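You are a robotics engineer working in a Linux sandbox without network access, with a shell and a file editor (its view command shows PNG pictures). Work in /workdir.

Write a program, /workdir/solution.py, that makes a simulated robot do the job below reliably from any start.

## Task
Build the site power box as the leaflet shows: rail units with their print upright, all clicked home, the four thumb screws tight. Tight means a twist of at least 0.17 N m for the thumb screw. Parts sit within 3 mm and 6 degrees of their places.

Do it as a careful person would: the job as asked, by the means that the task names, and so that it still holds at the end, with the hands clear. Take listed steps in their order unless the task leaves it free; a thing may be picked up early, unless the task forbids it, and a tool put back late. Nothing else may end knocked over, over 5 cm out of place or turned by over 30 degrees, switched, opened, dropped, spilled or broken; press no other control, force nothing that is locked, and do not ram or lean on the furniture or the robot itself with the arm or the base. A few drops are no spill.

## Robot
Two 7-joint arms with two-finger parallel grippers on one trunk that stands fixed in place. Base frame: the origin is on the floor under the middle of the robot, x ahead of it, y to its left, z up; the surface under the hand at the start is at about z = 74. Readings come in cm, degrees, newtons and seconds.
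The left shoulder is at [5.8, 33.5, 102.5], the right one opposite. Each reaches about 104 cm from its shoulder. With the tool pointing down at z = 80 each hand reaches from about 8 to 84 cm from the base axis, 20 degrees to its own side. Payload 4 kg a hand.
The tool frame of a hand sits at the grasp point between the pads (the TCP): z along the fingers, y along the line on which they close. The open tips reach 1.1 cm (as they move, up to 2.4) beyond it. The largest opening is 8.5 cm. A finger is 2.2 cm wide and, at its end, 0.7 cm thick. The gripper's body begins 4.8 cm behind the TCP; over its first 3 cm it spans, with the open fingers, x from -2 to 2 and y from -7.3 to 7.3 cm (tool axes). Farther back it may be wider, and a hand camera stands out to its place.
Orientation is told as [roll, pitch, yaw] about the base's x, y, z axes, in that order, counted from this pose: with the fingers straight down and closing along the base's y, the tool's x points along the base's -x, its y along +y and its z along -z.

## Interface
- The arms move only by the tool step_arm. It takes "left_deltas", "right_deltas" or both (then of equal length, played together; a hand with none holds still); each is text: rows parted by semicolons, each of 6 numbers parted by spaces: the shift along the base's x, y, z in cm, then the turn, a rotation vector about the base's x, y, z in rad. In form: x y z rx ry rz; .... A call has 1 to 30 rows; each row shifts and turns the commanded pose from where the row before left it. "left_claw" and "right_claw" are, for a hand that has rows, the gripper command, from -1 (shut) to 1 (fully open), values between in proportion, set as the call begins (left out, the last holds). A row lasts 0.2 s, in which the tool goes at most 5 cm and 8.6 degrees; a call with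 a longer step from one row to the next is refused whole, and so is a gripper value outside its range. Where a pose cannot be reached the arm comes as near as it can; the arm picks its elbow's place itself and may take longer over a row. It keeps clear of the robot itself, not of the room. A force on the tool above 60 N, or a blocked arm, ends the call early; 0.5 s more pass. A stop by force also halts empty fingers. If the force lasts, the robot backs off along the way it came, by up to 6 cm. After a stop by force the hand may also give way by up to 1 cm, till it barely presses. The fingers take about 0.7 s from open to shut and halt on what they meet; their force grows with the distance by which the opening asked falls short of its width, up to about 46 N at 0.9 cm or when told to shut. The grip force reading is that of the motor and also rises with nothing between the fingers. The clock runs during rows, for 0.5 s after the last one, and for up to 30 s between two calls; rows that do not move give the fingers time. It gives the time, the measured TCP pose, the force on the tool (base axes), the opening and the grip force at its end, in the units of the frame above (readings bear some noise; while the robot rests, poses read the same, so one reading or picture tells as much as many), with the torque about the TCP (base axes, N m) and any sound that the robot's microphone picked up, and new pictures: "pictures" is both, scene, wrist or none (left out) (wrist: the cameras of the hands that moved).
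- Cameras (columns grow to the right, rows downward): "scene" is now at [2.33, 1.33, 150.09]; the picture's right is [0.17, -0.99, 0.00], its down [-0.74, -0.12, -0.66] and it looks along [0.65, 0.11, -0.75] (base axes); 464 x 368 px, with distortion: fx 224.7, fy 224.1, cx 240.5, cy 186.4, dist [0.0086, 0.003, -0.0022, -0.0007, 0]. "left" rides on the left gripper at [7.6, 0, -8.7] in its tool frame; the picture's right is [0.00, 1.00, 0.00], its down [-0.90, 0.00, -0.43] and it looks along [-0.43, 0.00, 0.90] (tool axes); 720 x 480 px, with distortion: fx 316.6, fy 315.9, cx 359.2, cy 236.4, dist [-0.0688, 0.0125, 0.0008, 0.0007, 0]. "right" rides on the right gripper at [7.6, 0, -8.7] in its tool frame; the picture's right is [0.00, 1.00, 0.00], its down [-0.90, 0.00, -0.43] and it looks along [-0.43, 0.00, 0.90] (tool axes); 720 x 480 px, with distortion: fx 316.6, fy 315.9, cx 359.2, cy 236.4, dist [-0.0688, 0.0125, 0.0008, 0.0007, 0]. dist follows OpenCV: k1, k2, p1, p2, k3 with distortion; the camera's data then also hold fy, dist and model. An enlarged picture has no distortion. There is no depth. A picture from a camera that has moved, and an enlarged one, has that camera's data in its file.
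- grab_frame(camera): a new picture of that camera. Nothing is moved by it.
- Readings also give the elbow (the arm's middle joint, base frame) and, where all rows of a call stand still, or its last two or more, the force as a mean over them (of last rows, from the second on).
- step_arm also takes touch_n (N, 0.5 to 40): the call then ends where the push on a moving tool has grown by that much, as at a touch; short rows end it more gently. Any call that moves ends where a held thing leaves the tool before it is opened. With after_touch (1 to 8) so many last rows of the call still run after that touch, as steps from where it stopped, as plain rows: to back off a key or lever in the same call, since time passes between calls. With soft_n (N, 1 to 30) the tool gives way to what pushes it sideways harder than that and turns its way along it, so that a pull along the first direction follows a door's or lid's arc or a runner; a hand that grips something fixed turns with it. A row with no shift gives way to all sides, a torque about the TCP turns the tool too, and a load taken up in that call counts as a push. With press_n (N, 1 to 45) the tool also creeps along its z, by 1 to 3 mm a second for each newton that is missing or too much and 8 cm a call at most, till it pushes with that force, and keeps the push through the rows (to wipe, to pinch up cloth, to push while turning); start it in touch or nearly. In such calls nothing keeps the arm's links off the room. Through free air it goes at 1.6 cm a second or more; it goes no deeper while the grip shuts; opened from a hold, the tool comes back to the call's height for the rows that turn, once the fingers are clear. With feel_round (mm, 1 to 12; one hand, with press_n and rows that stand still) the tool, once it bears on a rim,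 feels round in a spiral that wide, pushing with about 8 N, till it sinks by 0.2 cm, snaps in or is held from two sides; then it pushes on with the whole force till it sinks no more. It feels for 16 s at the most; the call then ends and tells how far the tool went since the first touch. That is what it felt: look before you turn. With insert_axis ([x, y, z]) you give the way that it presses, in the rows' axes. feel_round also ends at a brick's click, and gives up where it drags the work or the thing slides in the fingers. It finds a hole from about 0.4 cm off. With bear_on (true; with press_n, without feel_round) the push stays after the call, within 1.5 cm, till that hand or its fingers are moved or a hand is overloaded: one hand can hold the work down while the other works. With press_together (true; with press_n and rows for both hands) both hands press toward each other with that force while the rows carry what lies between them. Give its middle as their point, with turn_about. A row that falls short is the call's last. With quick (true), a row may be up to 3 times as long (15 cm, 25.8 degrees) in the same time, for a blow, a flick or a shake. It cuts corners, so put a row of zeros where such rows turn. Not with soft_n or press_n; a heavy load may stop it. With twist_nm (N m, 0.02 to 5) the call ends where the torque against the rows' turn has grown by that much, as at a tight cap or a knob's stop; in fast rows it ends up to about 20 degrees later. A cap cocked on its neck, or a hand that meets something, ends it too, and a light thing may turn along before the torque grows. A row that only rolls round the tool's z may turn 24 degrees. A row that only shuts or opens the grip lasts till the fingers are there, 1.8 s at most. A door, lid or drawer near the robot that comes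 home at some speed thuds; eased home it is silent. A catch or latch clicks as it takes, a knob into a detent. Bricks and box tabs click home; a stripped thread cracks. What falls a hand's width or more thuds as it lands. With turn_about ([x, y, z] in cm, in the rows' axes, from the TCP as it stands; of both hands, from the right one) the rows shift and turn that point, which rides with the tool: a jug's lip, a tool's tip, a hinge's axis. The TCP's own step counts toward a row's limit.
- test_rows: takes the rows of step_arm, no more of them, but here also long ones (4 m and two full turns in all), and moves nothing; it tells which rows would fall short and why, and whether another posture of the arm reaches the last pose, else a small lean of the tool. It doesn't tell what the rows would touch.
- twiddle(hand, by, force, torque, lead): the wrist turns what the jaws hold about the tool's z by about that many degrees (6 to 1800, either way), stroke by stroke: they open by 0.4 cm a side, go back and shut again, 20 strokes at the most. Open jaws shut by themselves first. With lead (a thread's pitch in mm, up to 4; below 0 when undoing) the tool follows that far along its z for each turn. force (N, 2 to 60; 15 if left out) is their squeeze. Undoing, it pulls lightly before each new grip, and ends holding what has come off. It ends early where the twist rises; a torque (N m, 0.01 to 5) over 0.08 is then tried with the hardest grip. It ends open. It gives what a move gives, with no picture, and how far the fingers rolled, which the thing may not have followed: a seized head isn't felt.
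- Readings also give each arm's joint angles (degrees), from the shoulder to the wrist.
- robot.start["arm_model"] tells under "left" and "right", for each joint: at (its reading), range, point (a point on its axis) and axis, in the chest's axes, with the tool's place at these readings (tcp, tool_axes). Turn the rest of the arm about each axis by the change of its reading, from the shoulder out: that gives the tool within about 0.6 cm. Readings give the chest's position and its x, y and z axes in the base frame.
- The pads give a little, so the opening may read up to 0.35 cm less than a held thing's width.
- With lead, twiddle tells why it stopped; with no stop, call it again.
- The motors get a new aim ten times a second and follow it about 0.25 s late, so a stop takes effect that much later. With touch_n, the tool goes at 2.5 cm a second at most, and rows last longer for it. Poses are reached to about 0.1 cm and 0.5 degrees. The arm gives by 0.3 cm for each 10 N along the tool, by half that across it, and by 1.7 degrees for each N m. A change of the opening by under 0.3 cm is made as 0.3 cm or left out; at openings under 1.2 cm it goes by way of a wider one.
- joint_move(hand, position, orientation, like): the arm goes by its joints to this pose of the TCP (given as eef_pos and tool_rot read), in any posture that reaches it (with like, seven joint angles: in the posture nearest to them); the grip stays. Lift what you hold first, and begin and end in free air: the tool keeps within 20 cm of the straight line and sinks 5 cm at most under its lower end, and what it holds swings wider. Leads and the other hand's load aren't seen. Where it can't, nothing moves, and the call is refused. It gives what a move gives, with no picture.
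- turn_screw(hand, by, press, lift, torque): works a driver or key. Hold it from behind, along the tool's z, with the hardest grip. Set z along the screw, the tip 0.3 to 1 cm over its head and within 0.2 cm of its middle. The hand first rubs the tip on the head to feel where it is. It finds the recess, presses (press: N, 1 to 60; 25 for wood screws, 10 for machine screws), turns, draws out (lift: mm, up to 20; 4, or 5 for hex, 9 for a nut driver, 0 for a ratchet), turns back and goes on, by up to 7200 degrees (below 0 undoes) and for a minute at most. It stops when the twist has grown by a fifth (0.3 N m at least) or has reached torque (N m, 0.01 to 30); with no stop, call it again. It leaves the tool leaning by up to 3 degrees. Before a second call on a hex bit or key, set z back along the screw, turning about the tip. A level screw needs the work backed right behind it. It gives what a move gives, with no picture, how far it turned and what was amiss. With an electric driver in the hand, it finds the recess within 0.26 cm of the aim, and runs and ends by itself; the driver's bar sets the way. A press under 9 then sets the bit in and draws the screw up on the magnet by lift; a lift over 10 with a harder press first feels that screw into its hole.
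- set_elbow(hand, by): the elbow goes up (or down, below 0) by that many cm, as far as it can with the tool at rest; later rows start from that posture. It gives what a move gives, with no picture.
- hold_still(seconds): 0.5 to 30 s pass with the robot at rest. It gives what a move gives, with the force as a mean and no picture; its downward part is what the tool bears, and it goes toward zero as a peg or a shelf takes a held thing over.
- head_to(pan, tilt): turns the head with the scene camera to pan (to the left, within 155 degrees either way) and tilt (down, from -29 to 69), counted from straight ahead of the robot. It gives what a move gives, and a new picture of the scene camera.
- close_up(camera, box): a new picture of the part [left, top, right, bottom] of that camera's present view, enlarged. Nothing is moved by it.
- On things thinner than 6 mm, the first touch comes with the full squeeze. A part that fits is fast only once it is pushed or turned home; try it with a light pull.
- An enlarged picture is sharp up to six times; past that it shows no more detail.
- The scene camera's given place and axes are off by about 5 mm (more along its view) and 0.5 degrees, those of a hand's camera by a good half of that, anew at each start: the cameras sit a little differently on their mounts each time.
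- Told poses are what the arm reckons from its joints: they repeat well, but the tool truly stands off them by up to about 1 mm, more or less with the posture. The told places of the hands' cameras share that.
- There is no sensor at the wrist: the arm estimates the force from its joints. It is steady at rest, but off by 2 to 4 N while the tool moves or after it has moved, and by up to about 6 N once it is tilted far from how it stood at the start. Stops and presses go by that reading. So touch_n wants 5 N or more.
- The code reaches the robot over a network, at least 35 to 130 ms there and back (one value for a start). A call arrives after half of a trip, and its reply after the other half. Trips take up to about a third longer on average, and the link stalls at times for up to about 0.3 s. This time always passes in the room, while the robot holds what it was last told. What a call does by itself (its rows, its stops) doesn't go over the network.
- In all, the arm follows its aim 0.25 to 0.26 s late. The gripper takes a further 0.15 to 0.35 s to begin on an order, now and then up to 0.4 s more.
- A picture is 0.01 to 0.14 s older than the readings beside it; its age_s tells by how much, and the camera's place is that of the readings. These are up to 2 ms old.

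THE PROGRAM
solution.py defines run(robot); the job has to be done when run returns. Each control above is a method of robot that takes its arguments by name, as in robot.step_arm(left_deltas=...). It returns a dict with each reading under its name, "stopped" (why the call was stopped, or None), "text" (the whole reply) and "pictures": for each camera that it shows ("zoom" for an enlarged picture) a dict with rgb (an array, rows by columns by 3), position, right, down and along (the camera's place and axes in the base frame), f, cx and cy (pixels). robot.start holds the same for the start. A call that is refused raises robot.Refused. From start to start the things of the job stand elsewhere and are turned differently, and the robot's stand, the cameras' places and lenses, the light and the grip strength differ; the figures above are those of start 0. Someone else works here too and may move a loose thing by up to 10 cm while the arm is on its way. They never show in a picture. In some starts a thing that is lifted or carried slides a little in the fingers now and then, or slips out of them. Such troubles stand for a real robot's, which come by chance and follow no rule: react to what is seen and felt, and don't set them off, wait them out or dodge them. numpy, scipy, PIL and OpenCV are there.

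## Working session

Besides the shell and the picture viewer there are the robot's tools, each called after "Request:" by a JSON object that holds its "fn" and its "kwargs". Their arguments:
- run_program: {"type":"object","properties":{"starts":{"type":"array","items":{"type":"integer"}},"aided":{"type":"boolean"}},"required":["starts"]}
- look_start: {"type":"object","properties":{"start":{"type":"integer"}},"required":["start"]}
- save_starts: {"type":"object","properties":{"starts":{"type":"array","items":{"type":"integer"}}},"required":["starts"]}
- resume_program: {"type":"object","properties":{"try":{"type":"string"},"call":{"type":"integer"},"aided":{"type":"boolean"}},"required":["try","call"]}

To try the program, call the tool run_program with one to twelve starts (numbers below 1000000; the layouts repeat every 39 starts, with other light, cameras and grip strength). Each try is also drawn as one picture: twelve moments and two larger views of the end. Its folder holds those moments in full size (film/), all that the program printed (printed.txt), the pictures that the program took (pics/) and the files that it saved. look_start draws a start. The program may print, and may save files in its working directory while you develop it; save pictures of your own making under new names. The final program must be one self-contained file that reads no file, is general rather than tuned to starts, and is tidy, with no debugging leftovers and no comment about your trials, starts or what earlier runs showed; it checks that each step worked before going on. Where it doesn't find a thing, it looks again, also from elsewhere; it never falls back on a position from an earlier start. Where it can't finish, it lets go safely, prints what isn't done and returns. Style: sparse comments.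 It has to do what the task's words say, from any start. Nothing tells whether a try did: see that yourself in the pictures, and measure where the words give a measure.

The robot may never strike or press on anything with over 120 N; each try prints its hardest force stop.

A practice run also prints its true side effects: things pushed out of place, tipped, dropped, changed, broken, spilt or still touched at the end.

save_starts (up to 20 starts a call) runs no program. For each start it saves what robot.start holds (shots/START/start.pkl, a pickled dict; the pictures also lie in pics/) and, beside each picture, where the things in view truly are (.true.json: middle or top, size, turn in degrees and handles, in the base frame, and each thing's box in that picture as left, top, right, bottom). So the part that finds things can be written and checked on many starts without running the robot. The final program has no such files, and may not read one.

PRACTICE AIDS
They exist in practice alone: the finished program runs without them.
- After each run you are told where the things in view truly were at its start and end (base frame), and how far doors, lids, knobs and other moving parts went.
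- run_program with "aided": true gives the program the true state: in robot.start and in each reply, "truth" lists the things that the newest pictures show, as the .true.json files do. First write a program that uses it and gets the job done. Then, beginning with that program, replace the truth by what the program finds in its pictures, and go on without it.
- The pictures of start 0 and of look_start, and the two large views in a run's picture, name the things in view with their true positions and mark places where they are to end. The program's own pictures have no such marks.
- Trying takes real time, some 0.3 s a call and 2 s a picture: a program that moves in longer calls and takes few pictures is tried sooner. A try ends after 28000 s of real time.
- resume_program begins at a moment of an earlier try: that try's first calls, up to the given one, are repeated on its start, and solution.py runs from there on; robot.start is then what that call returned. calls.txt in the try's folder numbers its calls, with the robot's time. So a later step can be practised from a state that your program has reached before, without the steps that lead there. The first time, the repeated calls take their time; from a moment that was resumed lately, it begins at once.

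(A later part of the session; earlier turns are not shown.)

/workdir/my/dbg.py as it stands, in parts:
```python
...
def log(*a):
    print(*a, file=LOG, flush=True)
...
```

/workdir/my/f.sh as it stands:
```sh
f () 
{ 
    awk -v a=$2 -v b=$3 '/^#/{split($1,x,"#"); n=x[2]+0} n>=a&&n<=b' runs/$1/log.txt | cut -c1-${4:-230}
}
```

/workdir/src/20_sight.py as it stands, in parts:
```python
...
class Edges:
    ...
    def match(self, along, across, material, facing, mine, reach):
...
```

```bash
cd /workdir; cat src/40_arm.py
```

```text
# ---------------------------------------------------------------- arms

class Kinematics:
    UPPER, FORE = 42.08, 31.43
    SWIVELS = np.arange(-45.0, 61.0, 15.0)

    def __init__(self, start, hand):
        model = start["arm_model"][hand]
        points = np.array(model["point"]) + start["chest position"]
        self.side = 1 if hand == "left" else -1
        self.signs = np.array([-self.side, 1, self.side, 1, self.side, 1, self.side])
        self.shoulder = np.r_[points[0, :2], points[1, 2]]
        self.hand = np.linalg.norm(np.subtract(model["tcp"], model["point"][5]))
        self.limits = np.array(model["range"])
        self.flange = np.eye(3)
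        self.flange = self.chain(model["at"])[0][:3, :3].T @ np.array(model["tool_axes"]).T

    def chain(self, joints):
        """Tool pose, and each joint's axis and place."""
        frame, place, axes, places = np.eye(3), self.shoulder, [], []
        for k, length in enumerate((0, 0, self.UPPER, 0, self.FORE, 0, self.hand)):
            axes.append(self.signs[k] * frame[:, 1 if k % 2 else 2])
            places.append(place)
            frame = frame @ turn("y" if k % 2 else "z", self.signs[k] * joints[k])
            place = place + length * frame[:, 2]
        return pose(place, frame @ self.flange), np.array(axes), np.array(places)

    def margin(self, joints):
        return np.minimum(joints - self.limits[:, 0], self.limits[:, 1] - joints)

    def solve(self, tools):
        """The best elbow-up posture for each tool pose, and its strain (inf when out of reach)."""
        wrist = backed(tools, self.hand)[..., None, :3, 3]
        length = np.linalg.norm(wrist - self.shoulder, axis=-1, keepdims=True)
        out = (wrist - self.shoulder) / length
        along = (self.UPPER ** 2 - self.FORE ** 2 + length ** 2) / (2 * length)
        aside, swivel = unit(np.cross(Z, out)), np.radians(self.SWIVELS)[:, None]
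        bend = np.cos(swivel) * np.cross(out, aside) + self.side * np.sin(swivel) * aside
        elbow = along * out + np.sqrt(np.maximum(self.UPPER ** 2 - along ** 2, 0)) * bend

        def polar(v):
            return np.degrees(np.arctan2(v[..., 1], v[..., 0])), np.degrees(np.arccos(np.clip(unit(v)[..., 2], -1, 1)))

        j1, j2 = polar(elbow)
        behind = np.sum(elbow[..., :2] * out[..., :2], -1) < 0
        j1, j2 = np.where(behind, j1 - 180 * np.sign(j1), j1), np.where(behind, -j2, j2)
        frame = turn("z", j1) @ turn("y", j2)
        j3, j4 = polar(np.einsum("...ji,...j->...i", frame, length * out - elbow))
        rest = np.swapaxes(frame @ turn("z", j3) @ turn("y", j4), -1, -2) @ tools[..., None, :3, :3] @ self.flange.T
        j5, j6 = polar(rest[..., 2])
        j7 = np.degrees(np.arctan2(rest[..., 2, 1], -rest[..., 2, 0]))
        joints = np.stack([j1, j2, j3, j4, j5, j6, j7], -1) * self.signs
        margin = self.margin(joints)[..., [0, 1, 2, 4, 5, 6]].min(-1)
        slack, outward = self.UPPER + self.FORE - length[..., 0], wrist[..., 1] * self.side
        strain = (((self.SWIVELS - 7) / 35) ** 2 + (np.maximum(30 - margin, 0) / 12) ** 2 + (np.maximum(30 - j6, 0) / 12) ** 2
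                  + (np.maximum(np.abs(j5) - j6 - 20, 0) / 40) ** 2
                  + (np.maximum(5 - slack, 0) / 2) ** 2 + (np.maximum(j4 - 115, 0) / 12) ** 2 + (np.minimum(outward + 8, 0) / 12) ** 2)
        in_the_way = (wrist[..., 0] < 24) & (outward < 45) | (wrist[..., 0] < 12) | (outward < -27)
        strain[(margin < 6) | (slack < 0.8) | (j4 > 136) | (j6 < 10) | in_the_way] = np.inf
        best = strain.argmin(-1)[..., None]
        return np.take_along_axis(joints, best[..., None], -2)[..., 0, :], np.take_along_axis(strain, best, -1)[..., 0]

    def strain(self, tools):
        return self.solve(tools)[1]

    def follow(self, joints, path):
        """The posture after following a path with the least joint motion, or None if a joint runs out."""
        joints = np.array(joints, float)
        for goal in path:
            for _ in range(3):
                tool, axes, places = self.chain(joints)
                jacobian = np.r_[np.cross(axes, tool[:3, 3] - places).T / 100, axes.T]
                error = np.r_[(goal[:3, 3] - tool[:3, 3]) / 100, rotvec(goal[:3, :3] @ tool[:3, :3].T)]
                joints += np.degrees(jacobian.T @ np.linalg.solve(jacobian @ jacobian.T + 1e-5 * np.eye(6), error))
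            if self.margin(joints).min() < 2 or np.linalg.norm(error) > 0.005:
                return None
        return joints


def glide(a, b, step=4.8, extra_turns=0, pivot=0.0):
    """Poses from a to b. The point pivot cm behind the tool goes straight; the roll may go the long way round."""
    a, b = backed(a, pivot), backed(b, pivot)
    swing = rotvec(aligning(a[:3, 2], b[:3, 2]))
    roll = heading((spin(swing) @ a[:3, :3]).T @ b[:3, :3]) + 360 * extra_turns
    n = int(np.ceil(max(distance(a, b), np.hypot(np.degrees(np.linalg.norm(swing)), roll) * 4.8 / 8.3, 1e-3) / step))
    t = np.arange(1, n + 1)[:, None] / n
    return list(backed(pose(a[:3, 3] + t * (b[:3, 3] - a[:3, 3]), spin(t * swing) @ a[:3, :3] @ turn("z", t[:, 0] * roll)), -pivot))


def arch(path, lacking):
    """The lowest arch over a path that gives each pose the height it lacks, in steps as long as a row allows."""
    path = np.array(path)
    heights = path[:, 2, 3] + np.maximum(lacking, 0)
    along = np.arange(len(path))
    points = np.r_[np.c_[along, heights], [[0, 0], [along[-1], 0]]]
    knots = np.sort([k for k in ConvexHull(points).vertices if k < len(path)])
    path[:, 2, 3] = np.interp(along, knots, heights[knots])
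    dense = [path[0]] + [at for a, b in zip(path, path[1:]) for at in glide(a, b, 1.0)]
    kept = dense[:1]
    for at, following in zip(dense[1:], dense[2:]):
        if distance(kept[-1], following) > 4.9 or angle(kept[-1], following) > 8.4:
            kept.append(at)
    return kept + dense[-1:]


class Arm:
    def __init__(self, robot, name, readings):
        self.robot, self.name, self.readings = robot, name, readings
        self.kinematics, self.camera = Kinematics(robot.start, name), Camera()
        self.aim, self.trail, self.opening = self.tool, self.tool, WIDEST
        self.mount = inv(self.tool) @ camera_pose(robot.start["pictures"][name])
        self.held = self.hold = self.grasp = None
        self.clicked = False

    def reading(self, key):
        return np.array(self.readings[f"{self.name}_{key}"], float)

    @property
    def tool(self):
        return pose(self.reading("eef_pos"), Rotation.from_euler("xyz", self.reading("tool_rot"), degrees=True).as_matrix() @ DOWN)

    @property
    def gap(self):
        return float(self.reading("finger_gap"))

    @property
    def emptied(self):
        return self.held is not None and self.gap < self.grasp.width - 0.5

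    @property
    def bulk(self):
        """Points all over the hand and what it holds."""
        points = box_points(sum(hand_boxes(min(self.gap, self.opening), max(self.gap, self.opening)), []), 2.5)
        return np.vstack([points, apply(self.hold, bulk_points(self.held.kind))]) if self.held else points

    def call(self, control, **arguments):
        try:
            reply = getattr(self.robot, control)(**arguments)
        except self.robot.Refused as refusal:
            raise Failed(f"{control} was refused: {refusal}") from refusal
        self.readings.update(reply)
        self.clicked |= any("heard" in line and "snap" in line for line in reply["text"].splitlines())
        return reply

    def run(self, path, opening=None, **options):
        """Plays tool poses as rows and returns the last reply."""
        if opening is not None:
            self.opening = opening
            options[f"{self.name}_claw"] = float(np.clip(2 * opening / WIDEST - 1, -1, 1))
        for first in range(0, len(path), 30):
            steps = list(itertools.pairwise([self.aim] + path[first:first + 30]))
            rows = [np.r_[b[:3, 3] - a[:3, 3], rotvec(b[:3, :3] @ a[:3, :3].T)] for a, b in steps]
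            text = ";".join(" ".join(f"{v:.5f}" for v in row) for row in rows)
            reply = self.call("step_arm", **{f"{self.name}_deltas": text}, **options)
            self.trail, self.aim = self.aim, steps[-1][1]
            if reply["stopped"]:
                way = np.array([at for a, b in steps for at in [a] + glide(a, b, 0.05)])
                self.aim = way[np.argmin(distance(way, self.tool) + angle(way, self.tool) / 10)]
                break
        return reply

    def line(self, goal, step=4.8, **options):
        return self.run(glide(self.aim, goal, step), **options)

    def grip(self, opening):
        return self.run([self.aim], opening=opening)

    def swing(self, goal):
        joints = self.kinematics.solve(goal)[0]
        euler = Rotation.from_matrix(goal[:3, :3] @ DOWN).as_euler("xyz", degrees=True)
        self.call("joint_move", hand=self.name, position=goal[:3, 3].tolist(), orientation=euler.tolist(), like=joints.round(1).tolist())
        self.aim = goal

    def picture(self, box, shadow=0.25):
        reply = self.call("close_up", camera=self.name, box=list(box))
        return Picture(reply["pictures"]["zoom"], self.camera, self.tool, self.gap, shadow)

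    def lower(self, goal, force, near, step=2.0):
        """Goes toward goal until the hand is near it or is stopped twice at one place."""
        stop = None
        while self.line(goal, step, touch_n=force)["stopped"] and not self.emptied and distance(self.tool, goal) > near:
            if stop is not None and distance(stop, self.tool) < 0.3:
                break
            stop = self.tool
        return distance(self.tool, goal) <= near and not self.emptied

    def over(self, line, relief):
        """The rows' poses for a line of poses, lifted where the relief is in the way."""
        path = arch(line, relief.lacking(np.array(line), self.bulk, 3))
        return (glide(line[0], path[0], 3.0) if distance(line[0], path[0]) > 0.1 else []) + path[1:]

    def route(self, start, joints, goal, relief, then):
        """The shortest path over the relief to a pose above goal from which the arm can go on, best without folding the wrist over."""
        paths = [self.over([start] + glide(start, goal, 1.5, extra_turns, self.kinematics.hand), relief) for extra_turns in (0, 1, -1)]
        folding = None
        for path in sorted(paths, key=len):
            reached = self.kinematics.follow(joints, path + [goal, *then])
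            if reached is not None and self.comfortable(reached):
                if reached[5] > 0:
                    return path
                folding = folding or path
        return folding

    def within_reach(self, tool):
        """The pose, drawn toward the shoulder as far as need be."""
        inward = unit((self.kinematics.shoulder - tool[:3, 3]) * (1, 1, 0))
        tools = pose(np.outer([0, 1.5, 3, 4.5], inward)) @ tool
        return tools[np.argmax(np.isfinite(self.kinematics.strain(tools)))]

    def comfortable(self, joints):
        elbow_up = self.kinematics.chain(joints)[2][3, 2] > self.kinematics.shoulder[2] + 2
        return self.kinematics.margin(joints).min() > 4 and elbow_up and abs(joints[2]) < 125 and (joints[5] > -45 or self.held is not None)

    def travel(self, goal, relief, then=(), opening=None):
        """Goes to goal, or as far above it as the relief asks."""
        self.opening = self.opening if opening is None else opening
        for remedy in (None, self.detour, self.unwind):
            if remedy:
                remedy(goal, relief, then)
            path = self.route(self.aim, self.reading("joint angles"), goal, relief, then)
            if path is not None:
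                self.free(path + path[-1:], opening)
                self.aim = self.tool
                if distance(self.aim, path[-1]) < 1 and angle(self.aim, path[-1]) < 3:
                    return
        raise Failed(f"the {self.name} arm finds no way")

    def free(self, path, opening=None):
        """Plays a path on which nothing should be met or lost."""
        stopped = self.run(path, opening)["stopped"]
        if stopped or self.emptied:
            raise Failed(f"the {self.name} arm was interrupted: {stopped}")

    def hubs(self, like, relief, height=101):
        """Easy poses that are turned much like the given one, the best first."""
        level = pose((0, 0, 0), aligning(like[:3, 2], -Z) @ like[:3, :3])
        turns = np.concatenate([yawed([0, -20, 20]) @ level, pose(rotation=like[None, :3, :3])])
        places = grid([42, 50, 58], self.kinematics.side * np.array([5, 20, 35, 50]), [height])
        hubs = (pose(places)[:, None] @ turns).reshape(-1, 4, 4)
        costs = self.kinematics.strain(hubs) + distance(hubs, like) / 20 + angle(hubs, like) / 40
        costs += relief.brink(hubs) / 4 if self.held else hubs[:, 0, 3] / 8
        return hubs[np.argsort(costs)[:np.isfinite(costs).sum()]]

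    def springboards(self, goal, relief, then, height=101):
        """Hubs from which goal can be reached in their best posture, each with its path."""
        paths = ((hub, self.route(hub, self.kinematics.solve(hub)[0], goal, relief, then)) for hub in self.hubs(goal, relief, height)[:16])
        return list(itertools.islice(((hub, path) for hub, path in paths if path), 7))

    def detour(self, goal, relief, then):
        """Goes to a low hub from which goal can be reached, if there is one."""
        for hub, onward in self.springboards(goal, relief, then, 88):
            if path := self.route(self.aim, self.reading("joint angles"), hub, relief, [*onward, goal, *then]):
                return self.free(path + path[-1:])

    def unwind(self, goal, relief, then):
        """Takes a fresh posture, high above the table, from which goal can be reached."""
        fresh = self.springboards(goal, relief, then)
        if not fresh:
            raise Failed(f"the {self.name} arm finds no way")
        inward = pose((42, self.kinematics.side * np.clip(self.aim[1, 3] * self.kinematics.side, 15, 50), 101), self.aim[:3, :3])
        joints = self.reading("joint angles")
        paths = (self.route(self.aim, joints, hub, relief, ()) for hub in [*self.hubs(self.aim, relief)[:6], inward])
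        self.free(next(filter(None, paths), None) or glide(self.aim, raised(self.aim, max(0, 101 - self.aim[2, 3]))))
        for hub, _ in fresh:
            with suppress(Failed):
                return self.swing(hub)
```

```bash
cd /workdir; cat src/50_plan.py
```

```text
# ---------------------------------------------------------------- planning

ELBOW_ROOM = 14


class Move(NamedTuple):
    """Take a thing with an arm and a grasp, and put it at a place: in an anchor's frame, on the table, or (None) wherever it can go."""
    cost: float
    thing: Thing
    arm: Arm = None
    grasp: Grasp = None
    place: np.ndarray = None
    anchor: Thing = None

    @property
    def goal(self):
        return self.place if self.anchor is None else self.anchor.pose @ self.place

    @property
    def tool(self):
        return self.thing.pose @ self.grasp.tool

    @property
    def viewpoint(self):
        """From where the thing is checked before it is taken; a screw shows best from above."""
        tool = self.tool
        if self.thing.kind is SCREW and (tool @ self.arm.mount)[2, 2] > -0.7:
            tool = pose(tool[:3, 3], aligning(tool[:3, 2], -Z) @ tool[:3, :3])
        return self.arm.within_reach(standoff(tool))

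    @contextmanager
    def shunned_on_failure(self):
        try:
            yield
        except Failed:
            if not self.arm.emptied:
                self.thing.shunned.append((self.arm, self.grasp.family))
            raise


def upright(at):
    return at[2, 2] > 0.9


def standoff(tool):
    return raised(backed(tool, 3), 5)


class Planner:
    """Finds the next move that brings one thing nearer to its seat; given some leeway for the fingers, it also tries awkward ways."""

    def __init__(self, scene, arms, thing, seat, *ignored, leeway=0.0):
        self.scene, self.arms, self.thing, self.kind, self.seat = scene, arms, thing, thing.kind, seat
        self.leeway, self.steepest = max(leeway, 0.1 * thing.astray), 76 if leeway else 61
        self.bold = self.leeway > 0
        self.grasps, self.relief = grasps_of(thing.kind, self.bold), scene.relief(thing, *ignored)

    def costs(self, at, wanted=True, lift=6.0, ease=45, steepest=None, slant=0.2):
        """What it costs each arm to hold the thing at a pose with each grasp."""
        tools = at @ self.grasps.tools
        chosen = np.flatnonzero(wanted & (tilt(tools) < (steepest or self.steepest)) & (np.abs(tools[:, 2, 1]) < slant))
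        chosen = chosen[has_room(tools[chosen], self.grasps.widths[chosen], self.grasps.openings[chosen], self.relief, self.leeway)]
        costs, tools = np.full((len(self.arms), len(tools)), np.inf), tools[chosen]
        for k, arm in enumerate(self.arms):
            costs[k, chosen] = arm.kinematics.strain(raised(tools[:, None], [0, lift])).mean(1) + (tilt(tools) / ease) ** 2 + 8 * tools[:, 2, 1] ** 2
        return costs

    def leading(self, costs, count):
        """Marks the cheapest few grasps of each family."""
        costs, marked = costs.min(0), np.zeros(costs.shape[1], bool)
        for family in np.unique(self.grasps.families[np.isfinite(costs)]):
            members = np.flatnonzero((self.grasps.families == family) & np.isfinite(costs))
            marked[members[np.argsort(costs[members])[:count]]] = True
        return marked

    @cached_property
    def taking(self):
        tools = standoff(self.thing.pose @ self.grasps.tools)
        way = [np.minimum(distance(arm.aim, tools) / 8, 1) + np.minimum(angle(arm.aim, tools) / 60, 1) for arm in self.arms]
        lift = self.relief.lacking(self.thing.pose, bulk_points(self.kind), 3) + 1
        costs = self.costs(self.thing.pose, lift=lift, slant=0.72 if self.thing.astray else 0.2) + self.grasps.costs + np.array(way)
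        for arm, family in self.thing.shunned:
            costs[self.arms.index(arm), self.grasps.families == family] += 4
        return costs

    def seating(self, place, wanted=True, anchor=None):
        at = (anchor or self.scene.case).pose @ place
        lift = self.relief.lacking(at, bulk_points(self.kind), 2)
        sideways = np.degrees(np.arccos(-(at @ self.grasps.tools @ self.arms[0].mount)[:, 2, 2]))
        unseen = (np.maximum(sideways - 55, 0) / 12) ** 2
        if self.kind is SCREW:
            return self.costs(at, wanted, lift) + unseen + 1.5 * (sideways < 28)
        return self.costs(at, wanted, lift, 18, 31 + 15 * self.bold) + unseen

    def cheapest(self, costs, place, anchor=None):
        arm, grasp = np.unravel_index(costs.argmin(), costs.shape)
        return Move(costs[arm, grasp], self.thing, self.arms[arm], self.grasps[grasp], place, anchor)

    def direct(self):
        wanted = self.leading(self.taking, 4) if self.kind is SCREW else np.isfinite(self.taking).any(0)
        places = self.seat @ self.kind.same
        return min((self.cheapest(self.taking + self.seating(place, wanted), place, self.scene.case) for place in places), key=lambda m: m.cost)

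    def onward(self, rest):
        """For each arm and grasp: the cost of the move after the thing has been put down in a rest."""
        if upright(rest) or self.kind is SCREW:
            wanted = np.abs((rest @ self.grasps.tools)[:, 2, 1]) < 0.2
            return np.min([self.seating(place, wanted) for place in self.seat @ self.kind.same], 0) + self.grasps.costs
        tools = self.kind.rests[0] @ self.grasps.tools
        return np.tile(np.where(tilt(tools) < self.steepest, (tilt(tools) / 45) ** 2 + self.grasps.costs, np.inf), (len(self.arms), 1))

    def free_spots(self, rest, near, spots=None, away=None):
        """Poses on the table with room around them, and what each costs, the handiest first."""
        case = self.scene.case.former if self.scene.case.pose is None else self.scene.case.pose
        if spots is None:
            places = grid(*[middle + np.arange(7 - half, half - 7, 3.5) for middle, half in zip(self.scene.table, TABLE_HALF)], [0])
            spots = (pose(places)[:, None] @ yawed(heading(case) + np.arange(0, 360, 30)) @ rest).reshape(-1, 4, 4)
        points = apply(spots, bulk_points(self.kind))
        free, roomy = [self.relief.under(points, k).max(1) < TABLE_Z + Relief.MARGINS[k] + 0.05 for k in (2, 3)]
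        extra = (distance(spots, near) + distance(spots, case)) / 30 + 1.5 * ~roomy + self.relief.brink(spots) / 4
        if away is not None:
            free &= distance(spots[:, None], away).min(1) > ELBOW_ROOM + 2 + self.kind.shape.radius
        nearest = np.flatnonzero(free)[np.argsort(extra[free])][:1500]
        return spots[nearest], extra[nearest]

    def stow(self, arm):
        """Where an arm can set down what it holds: in a rest, else in the most upright stance, else as it hangs from the hand."""
        hanging = self.kind.lowered(pose(rotation=DOWN) @ arm.hold)
        hanging = raised(hanging, max(0, TABLE_Z + 0.3 + fingertip(arm.grasp.width) - (hanging @ inv(arm.hold))[2, 3]))
        ways, moves = [(rest, 2 * (not upright(rest))) for rest in self.kind.all_rests], []
        ways += [(stance, 15 - 8 * stance[2, 2]) for stance in self.kind.stances if self.kind is not SCREW] + [(hanging, 25)]
        for rest, penalty in ways:
            spots, extra = self.free_spots(rest, arm.aim)
            tools = spots @ inv(arm.hold)
            costs = extra + penalty + arm.kinematics.strain(raised(tools, 3)) + (tilt(tools) / 45) ** 2 + angle(arm.aim, tools) / 60
            best = np.argsort(costs)[:100]
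            best = best[(tilt(tools[best]) < 70) & has_room(tools[best], arm.grasp.width, arm.grasp.opening, self.relief, 0.1)]
            moves += [Move(costs[k], self.thing, arm, arm.grasp, spots[k]) for k in best[:1] if np.isfinite(costs[k])]
        if not moves:
            raise Failed(f"there is no room for the {self.kind.name}")
        return min(moves, key=lambda m: m.cost)

    def sound(self, rest):
        """The grasps that keep the fingers level and off the table when the thing is in a rest."""
        tips = backed(rest @ self.grasps.tools, -fingertip(self.grasps.widths))
        lowest = tips[:, 2, 3] - 1.1 * np.abs(tips[:, 2, 0]) + self.leeway
        return (tilt(tips) < self.steepest) & (np.abs(tips[:, 2, 1]) < 0.2) & (lowest > TABLE_Z + Relief.MARGINS[0])

    def via(self, rest, spots=None, away=None):
        """The best move to a free spot on the table from which the thing can go on."""
        onward = self.onward(rest)
        spots, extra = self.free_spots(rest, self.thing.pose, spots, away)
        if upright(rest):
            extra = extra + angle(spots[:, None], self.scene.case.pose @ self.kind.same).min(1) / 120
        legs, hopes = [], extra
        for costs in (self.taking, onward):
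            costs = np.where(self.sound(rest), costs, np.inf)
            legs.append((costs, self.leading(costs, 8)))
            hope = np.full(len(spots), np.inf)
            for k, arm in enumerate(self.arms):
                best = np.flatnonzero(self.leading(costs[k:k + 1], 1))
                best = best[np.argsort(costs[k, best])[:8]]
                if len(best) and len(spots):
                    there = raised(spots[:, None] @ self.grasps.tools[best], 4)
                    hope = np.minimum(hope, (arm.kinematics.strain(there) + (tilt(there) / 45) ** 2 + costs[k, best]).min(1))
            hopes = hopes + hope
        best = Move(np.inf, self.thing)
        for k in np.argsort(hopes)[:120]:
            if hopes[k] > best.cost - 0.3 or not np.isfinite(hopes[k]):
                break
            first, second = [costs + self.costs(spots[k], wanted) for costs, wanted in legs]
            best = min(best, self.cheapest(first + second.min() + extra[k], spots[k]), key=lambda m: m.cost)
        return best

    def drag(self):
        """Slides the thing under the shut fingertips to the nearest spot at which it can be taken."""
        thing, yaws = self.thing, heading(self.scene.case.pose) + np.arange(0, 360, 30)
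        corners = apply(thing.pose, self.kind.shape.corners)
        top = corners[corners[:, 2] > corners[:, 2].max() - 0.05].mean(0)
        yaw, lean, shift = grid(yaws, spaced(-67.5, 67.5, 7.5), [0, -0.7, 0.7]).T
        tips = top + turn("z", yaw) @ X * shift[:, None] + np.outer(1.1 * np.abs(np.sin(np.radians(lean))), Z)
        tools = backed(pose(tips, turn("z", yaw) @ turn("y", lean) @ DOWN), fingertip(0))
        skin = self.kind.shape.surface(250)[0]
        skin = skin[self.relief.under(apply(thing.pose, skin), 0) < apply(thing.pose, skin)[:, 2] + 0.2]
        for length in (3, 6, 10, 15):
            moves = []
            for direction in turn("z", yaws) @ X:
                way = pose(np.outer(spaced(0, length, 1.0), direction))
                on_table = np.all(np.abs((top + length * direction)[:2] - self.scene.table) < TABLE_HALF - 6)
                if on_table and self.relief.lacking(way[1:] @ thing.pose, skin, 0).max() < 0.3:
                    paths, there = way[:, None] @ tools, way[-1] @ thing.pose
                    clear = has_room(paths.reshape(-1, 4, 4), 0.0, 0.0, self.relief).reshape(len(way), -1).all(0)
                    efforts = np.where(clear, [arm.kinematics.strain(paths).max(0) + tilt(tools) / 10 for arm in self.arms], np.inf)
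                    arm, k = np.unravel_index(efforts.argmin(), efforts.shape)
                    if np.isfinite(efforts[arm, k]):
                        touch = Grasp(inv(thing.pose) @ tools[k], 0.0, 0.0, 0.0, -1)
                        moves.append(Move(efforts[arm, k] + self.costs(there).min(), thing, self.arms[arm], touch, there))
            if moves and np.isfinite((best := min(moves, key=lambda m: m.cost)).cost):
                return best
        return Move(np.inf, thing)

    def move(self, earlier=None):
        """Straight to the seat if that can be done well, else by way of the table."""
        thing, kind = self.thing, self.kind
        direct = self.direct() if thing.pose[2, 2] > 0.2 or kind is SCREW else Move(np.inf, thing)
        if direct.cost < 12 + 4 * thing.handled and (thing.oriented or not thing.astray):
            return direct
        if earlier is not None and earlier.anchor is None and earlier.place is not None and earlier.grasp.width:
            again = self.via(kind.settled(earlier.place), earlier.place[None])
            if again.cost < earlier.cost + 2:
                return again
        moves = [direct._replace(cost=direct.cost + 10 * (not thing.oriented))] + ([] if kind is SCREW else [self.via(kind.rests[0])])
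        if min(m.cost for m in moves) > 28 and (thing.astray or kind is BUSBAR):
            restless = ~np.any([self.sound(rest) for rest in kind.all_rests], 0)
            moves.append(self.cheapest(self.taking + 25 + 4 * restless, None))
        elif min(m.cost for m in moves) > 28 and not upright(thing.pose):
            moves.append(self.via(kind.lowered(thing.pose)))
        return min(moves, key=lambda m: m.cost)


def clearing_move(scene, arms, thing, seat, leeway):
    """A move that takes away a neighbour which is in the way of a thing or of its seat, or None."""
    def possible(without):
        return np.isfinite(Planner(scene, arms, thing, seat, *without, leeway=leeway).move().cost)

    ends = np.array([thing.pose, scene.case.pose @ seat])
    gaps = {t: distance(ends, t.pose).min() - t.kind.shape.radius for t in scene.known if t is not thing and t.kind.holds}
    near = [t for t in sorted(gaps, key=gaps.get)[:5] if gaps[t] < ELBOW_ROOM]
    if possible(near):
        for neighbour in [n for n in near if not possible([t for t in near if t is not n])] or near:
            kind = neighbour.kind
            planner = Planner(scene, arms, neighbour, pose(dict(STEPS)[kind]), leeway=leeway)
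            for rest in [kind.rests[0]] * (kind is not SCREW) + [kind.lowered(neighbour.pose)]:
                move = planner.via(rest, away=ends)
                if np.isfinite(move.cost):
                    return move


def next_move(scene, arms, things, seat, earlier=None):
    """The best next move for one of several like things; failing that, one that clears a neighbour away or drags a thing free."""
    def choices():
        for leeway in (0.0, 0.1):
            yield [Planner(scene, arms, thing, seat, leeway=leeway).move(earlier) for thing in things]
            yield from ([clearing_move(scene, arms, thing, seat, leeway)] for thing in things)
        yield [Planner(scene, arms, thing, seat).drag() for thing in things if thing.handled < 4]
        yield [Planner(scene, arms, thing, seat, leeway=0.3).move(earlier) for thing in things]
        yield [Planner(scene, arms, thing, seat).drag() for thing in things]

    for moves in choices():
        if moves := [move for move in moves if move and np.isfinite(move.cost)]:
            return min(moves, key=lambda m: m.cost)
    raise Failed(f"no way to take the {things[0].kind.name}")


def meeting(scene, giver, taker):
    """Where a busbar held edgeways is handed over, with each hand leaning to its own side, and the taker's grasp."""
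    relief, held_at, choices = scene.relief(), inv(giver.hold)[0, 3], []
    turns = pose(rotation=(turn("z", [0, 25, -25, 180, 155, 205])[:, None] @ turn("x", [45, -45])).reshape(-1, 3, 3))
    places = (pose(grid(spaced(45, 70, 5), spaced(-15, 15, 5), [TABLE_Z + 13]))[:, None] @ turns).reshape(-1, 4, 4)
    for flip in (0, 180):
        tips = pose((held_at - np.copysign(5.8, held_at), 0, 0.6), turn("z", flip) @ DOWN)
        grasp, costs = Grasp(backed(tips, fingertip(1.0)), 1.0, 2.6, 0.0, -1), relief.brink(places) / 4
        for arm, tools in ((giver, places @ inv(giver.hold)), (taker, places @ grasp.tool)):
            fine = (tools[:, 1, 2] * arm.kinematics.side < 0) & (tilt(tools) < 60) & (relief.lacking(tools, arm.bulk, 3) < 0)
            costs = costs + np.where(fine, arm.kinematics.strain(tools), np.inf)
        choices.append((costs.min(), places[costs.argmin()], grasp))
    cost, place, grasp = min(choices, key=lambda choice: choice[0])
    if not np.isfinite(cost):
        raise Failed("the hands cannot meet")
    return place, grasp


def best_stroke(scene, arms, screw, seat):
    """An arm and its clockwise stroke about a standing screw, as tool poses in the case's frame; the hand leans if it must."""
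    relief, choices = Relief(scene.table, scene.parts(screw)), []
    for arm, lean, height in itertools.product(arms, (0, 15, -15, 30, -30, 45, -45), (2.8, 3.1, 3.4)):
        turns = turn("z", np.arange(0, -540, -7.5)) @ turn("y", lean) @ DOWN
        local = backed(pose(apply(seat, (height + SCREW_TRAVEL) * Z), turns), fingertip(SCREW_HEAD) - 0.8)
        tools = scene.case.pose @ local
        strain = np.maximum(arm.kinematics.strain(tools), arm.kinematics.strain(raised(tools, 4)))
        for level, points in enumerate(hand_points(SCREW_HEAD + 0.8, SCREW_HEAD + 1)):
            strain[relief.lacking(tools, points, level) > 0] = np.inf
        for count in (7, 10, 13, 19, 25):
            costs = np.lib.stride_tricks.sliding_window_view(strain, count).max(1) + 70 / count + abs(lean) / 12 + 3 * height
            choices.append((costs.min() + (arm is not arms[0]), arm, local[costs.argmin():][:count:1 if lean else 3]))
    cost, arm, stroke = min(choices, key=lambda choice: choice[0])
    if not np.isfinite(cost):
        raise Failed("a thumb screw is out of reach")
    return arm, stroke
```

```bash
cd /workdir
cat > /tmp/tw.py <<'E'
import re,glob
for f in sorted(glob.glob('runs/032_*/log.txt')):
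    L=[l.split() for l in open(f) if re.match('T[WH] ',l)]
    if not L: continue
    print(f)
    cur=[]
    for l in L:
        if l[0]=='TH': print('   TH',l[1]); continue
        if int(l[3])==0:
            if cur: print('   ',' '.join(cur)); 
            cur=[l[1],l[2]]
        cur.append('%s:%s'%(l[3],l[4]) if l[4]!='-' or int(l[3])>1900 else '.')
    print('   ',' '.join(cur))
E
python /tmp/tw.py; . my/f.sh; grep -n "FAILED\|NOTE" runs/032_start297/log.txt | cut -c1-200 | tail -30; grep -n "FAILED\|NOTE" runs/032_start296/log.txt | cut -c1-200
```

```text
runs/032_start291/log.txt
   TH 1.79
   TH 1.19
   TH 1.73
    left 9 . . . . . . . . . . . 1980:- 2160:3 2340:2 2520:2 2700:3
   TH 1.17
   TH 1.79
    right 9 . . . . . . . 1260:4 . . . 1980:- 2160:2 2340:2 2520:7 2700:2
   TH 1.18
   TH 1.78
    left 9 . . . . . . . . . . . 1980:- 2160:7 2340:2 2520:3 2700:5
   TH 1.20
    left 9 . . . 540:8 . . . . . . . 1980:- 2160:2 2340:2 2520:8 2700:2
runs/032_start296/log.txt
   TH 1.82
   TH 1.18
    left 9 . . . . . . 1080:4 . . . . 1980:- 2160:4 2340:3 2520:- 2700:3
   TH 1.80
    left 10 . . . . 270:3 . . . 540:3 . 675:3 . 810:7 . . . . . . . . 1417:3 . 1552:4 . . . 1822:3 . 1957:6 2025:- 2092:- 2160:2 2227:- 2295:3 2362:3 2430:5 2497:2 2565:2 2632:6 2700:2
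   TH 1.23
   TH 1.83
    left 9 0:8 180:3 . . . . . . . . 1800:4 1980:- 2160:3 2340:2 2520:3 2700:2
   TH 1.23
    left 9 0:4 . . . 720:8 900:8 . 1260:7 . 1620:8 . 1980:- 2160:3 2340:2 2520:2 2700:2
runs/032_start297/log.txt
   TH 1.71
   TH 1.12
   TH 1.72
    right 9 . . . . . . . . . 1620:7 . 1980:- 2160:2 2340:2 2520:3 2700:6
   TH 1.11
   TH 1.72
    right 9 . . . . . . . . . . . 1980:- 2160:3 2340:2 2520:8 2700:2
   TH 1.13
    right 9 . . . . . . . . . . . 1980:- 2160:6 2340:2 2520:2 2700:2
57:NOTE lost@57 main  0.17
60:NOTE search@59 main :0.88[ 56 -55  76]
522:NOTE stroke right 9 0.0
683:NOTE stroke right 9 0.0
844:NOTE stroke right 9 0.0
981:FAILED the right arm finds no way 
983:FAILED the right arm finds no way 
987:FAILED the right arm finds no way 
989:FAILED the right arm finds no way 
993:FAILED the right arm finds no way 
546:NOTE stroke left 9 0.0
690:NOTE stroke right 10 30.0
692:NOTE lost@564 thumb 0.02
694:FAILED a thumb screw does not stand in its hole 
701:NOTE hunt@572 thumb 0.35/0.11 - 8s
722:NOTE search@605 thumb:0.86[78 33 75]
760:NOTE stroke left 10 30.0
1036:NOTE stroke left 9 0.0
1195:NOTE stroke left 9 0.0
```

```bash
cd /workdir; cat my/k1.py my/f.sh; tail -60 runs/032_start297/log.txt | cut -c1-220
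```

```text
import sys
ARGS=sys.argv[1:]
exec(open('/workdir/my/g3.py').read().replace("__name__=='__main__'","False"))
np.set_printoptions(suppress=True,linewidth=200,precision=1)
def state(run,call):
    d=pickle.load(open(f'/workdir/runs/{run}/s{call:03d}.pkl','rb')); S=scene_of(d)
    for t,e in zip(S.things,d['things']): t.handled=e[3]
    _,arms=world(int(run.split('start')[1])%39)
    for a,v,j in zip(arms,d['arms'],d['joints']):
        a.camera.correction,a.camera.gain,a.mount,a.aim,a.opening=v; a.readings[a.name+'_joint angles']=j; a.readings[a.name+'_finger_gap']=8.5
    return S,arms,d
f () 
{ 
    awk -v a=$2 -v b=$3 '/^#/{split($1,x,"#"); n=x[2]+0} n>=a&&n<=b' runs/$1/log.txt | cut -c1-${4:-230}
}
#764 1583s step_ Rdeltas=1 Rclaw=-0.25 | [ 47.28 -13.36  83.47] t0 F[-1.  1. -3.] g3.24  
#765 1586s step_ Rdeltas=8 | [ 47.28 -13.37  83.44] t0 F[-1.  1. -2.] g3.24  
TW right 9 2340 2 1 -0.10 -0.36 0.28 -0.01 -0.04
#766 1587s step_ Rdeltas=1 Rclaw=-1.0 | [ 47.27 -13.35  83.46] t0 F[-0. -0. -1.] g2.20  
#767 1588s step_ Rdeltas=8 twist_nm=0.22 | [ 47.26 -13.32  83.46] t0 F[-1.  0. -2.] g2.20 STOP  2 : the torque grew by the amount asked; the commanded pose is now the measured one 
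#768 1591s step_ Rdeltas=10 | [ 47.24 -13.2   83.51] t1 F[-1.  3. -0.] g2.20  
#769 1592s step_ Rdeltas=1 Rclaw=-0.25 | [ 47.26 -13.34  83.47] t1 F[-0. -0.  0.] g3.24  
#770 1595s step_ Rdeltas=8 | [ 47.27 -13.39  83.45] t0 F[-1.  1. -1.] g3.24  
TW right 9 2520 2 0 -0.16 -0.26 0.22 -0.03 -0.17
#771 1597s step_ Rdeltas=1 Rclaw=-1.0 | [ 47.25 -13.38  83.47] t0 F[-0.  0. -1.] g2.20  
#772 1598s step_ Rdeltas=8 twist_nm=0.22 | [ 47.25 -13.36  83.46] t0 F[-1.  3. -2.] g2.20 STOP  2 : the torque grew by the amount asked; the commanded pose is now the measured one 
#773 1601s step_ Rdeltas=10 | [ 47.23 -13.23  83.46] t0 F[-1.  1. -2.] g2.20  
#774 1602s step_ Rdeltas=1 Rclaw=-0.25 | [ 47.22 -13.33  83.49] t0 F[-0.  1. -3.] g3.24  
#775 1605s step_ Rdeltas=8 | [ 47.27 -13.36  83.45] t0 F[-0.  1. -3.] g3.24  
TW right 9 2700 2 0 -0.07 -0.09 0.33 -0.04 0.06
#776 1606s step_ Rdeltas=1 | [ 47.28 -13.35  86.01] t0 F[-1. -1. -2.] g3.24  
#777 1607s step_ Rdeltas=1 Rclaw=-1.0 | [ 47.27 -13.34  85.98] t0 F[-1.  0. -2.] g0.00  
#778 1612s step_ Rdeltas=23 touch_n=10 | [ 47.24 -13.38  84.56] t0 F[-1. -0.  0.] g0.00 STOP  19 : touch 
#779 1614s step_ Rdeltas=9 touch_n=10 | [ 47.24 -13.39  84.56] t0 F[-0.  0.  1.] g0.00 STOP  7 : touch 
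TH 1.13
#780 1614s step_ Rdeltas=1 | [ 47.25 -13.41  85.97] t0 F[ 0.  0. -2.] g0.00  
#781 1616s step_ Rdeltas=1 Rclaw=-0.25 | [ 47.24 -13.4   85.94] t0 F[ 0.  0. -2.] g3.20  
#782 1616s step_ Rdeltas=1 | [ 47.21 -13.34  83.38] t0 F[ 0.  1. -1.] g3.20  
#783 1617s step_ Rdeltas=1 Rclaw=-0.25 | [ 47.21 -13.38  83.42] t0 F[ 0.  0. -1.] g3.20  
#784 1618s step_ Rdeltas=1 | [ 47.26 -13.41  86.44] t0 F[-1.  2. -2.] g3.20  
== thumb screw at call 784 cpu 232 real 2597
#785 1622s step_ Rdeltas=14 Rclaw=1.0 | [ 35.86 -48.02 104.94] t0 F[-0.  1. -2.] g8.52  
#786 1626s step_ Ldeltas=16 Lclaw=1.0 | [70.5  -0.24 84.74] t15 F[-2. -0. -0.] g8.52  
  look v787 odd [] thumb  0.94 d0.12o 
TAKE thumb screw left cost 5.8 w2.2 tilt 15/15 [69.84  1.55 75.1 ] t90 h-68  -> [71.3  10.49 75.1 ] t90 h-96
#788 1629s step_ Ldeltas=2 Lclaw=-0.23 | [70.82 -0.79 84.35] t15 F[ 0. -1. -1.] g3.24  
#789 1633s step_ Ldeltas=4 touch_n=12 | [70.79 -0.85 76.88] t15 F[-0. -0. -2.] g3.28  
#790 1634s step_ Ldeltas=1 Lclaw=-1.0 | [70.79 -0.85 76.9 ] t15 F[ 0. -0. -1.] g2.16  
#791 1635s step_ Ldeltas=2 | [70.73 -0.81 78.37] t15 F[-1. -0. -1.] g2.16  
#792 1637s step_ Ldeltas=6 | [70.94  7.94 78.97] t15 F[-1. -0. -2.] g2.16  
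  look v793 odd [] 
  hold 0.91 [ 0.1   0.14 -0.04] [-0.1 -0.1 -0.1] 
#794 1639s step_ Ldeltas=1 | [70.97  7.8  78.92] t15 F[ 0. -1. -2.] g2.16  
#795 1640s step_ Ldeltas=2 touch_n=10 | [71.02  7.82 76.89] t15 F[ 0. -1.  2.] g2.16  
#796 1641s step_ Ldeltas=1 Lclaw=-0.23 | [70.91  7.82 76.69] t15 F[ 0.  0. -1.] g3.31  
#797 1642s step_ Ldeltas=2 | [70.93  7.81 79.18] t15 F[-0. -0. -2.] g3.31  
== thumb screw at call 797 cpu 234 real 2621
#798 1646s step_ Ldeltas=16 Lclaw=1.0 | [ 36.    48.   104.88] t0 F[-0. -0. -2.] g8.52  
FAILED the right arm finds no way 
== thumb screw at call 798 cpu 237 real 2627
FAILED the right arm finds no way 
#799 1655s step_ Rdeltas=12 Rclaw=1.0 | [4.2010e+01 7.0000e-02 1.0373e+02] t25 F[-1. -2. -1.] g8.52  
#801 1658s step_ Rdeltas=5 Rclaw=1.0 | [ 57.94   8.44 103.67] t25 F[-0. -0. -2.] g8.52  
== thumb screw at call 802 cpu 242 real 2641
FAILED the right arm finds no way 
== thumb screw at call 802 cpu 245 real 2644
FAILED the right arm finds no way 
#803 1667s step_ Rdeltas=5 Rclaw=1.0 | [ 41.9   -0.11 103.69] t25 F[-1. -1. -1.] g8.52  
#805 1670s step_ Rdeltas=5 Rclaw=1.0 | [ 57.76   8.4  103.7 ] t25 F[-1.  1. -2.] g8.52  
== thumb screw at call 806 cpu 250 real 2657
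FAILED the right arm finds no way 
#807 1674s step_ Ldeltas=2 Lclaw=1.0 | [ 36.03  47.95 104.99] t0 F[-2. -0. -0.] g8.52  
#808 1678s step_ Rdeltas=14 Rclaw=1.0 | [ 35.95 -47.99 105.04] t0 F[-1. -0.  0.] g8.52  
#809 1682s step_ Rdeltas=13 Rclaw=1.0 | [ 5.314e+01 -9.000e-02  9.756e+01] t0 F[-1.  2. -2.] g8.52  
#811 1685s step_ Rdeltas=13 Rclaw=1.0 | [ 35.95 -48.12 105.07] t0 F[-1.  0. -2.] g8.52  
```

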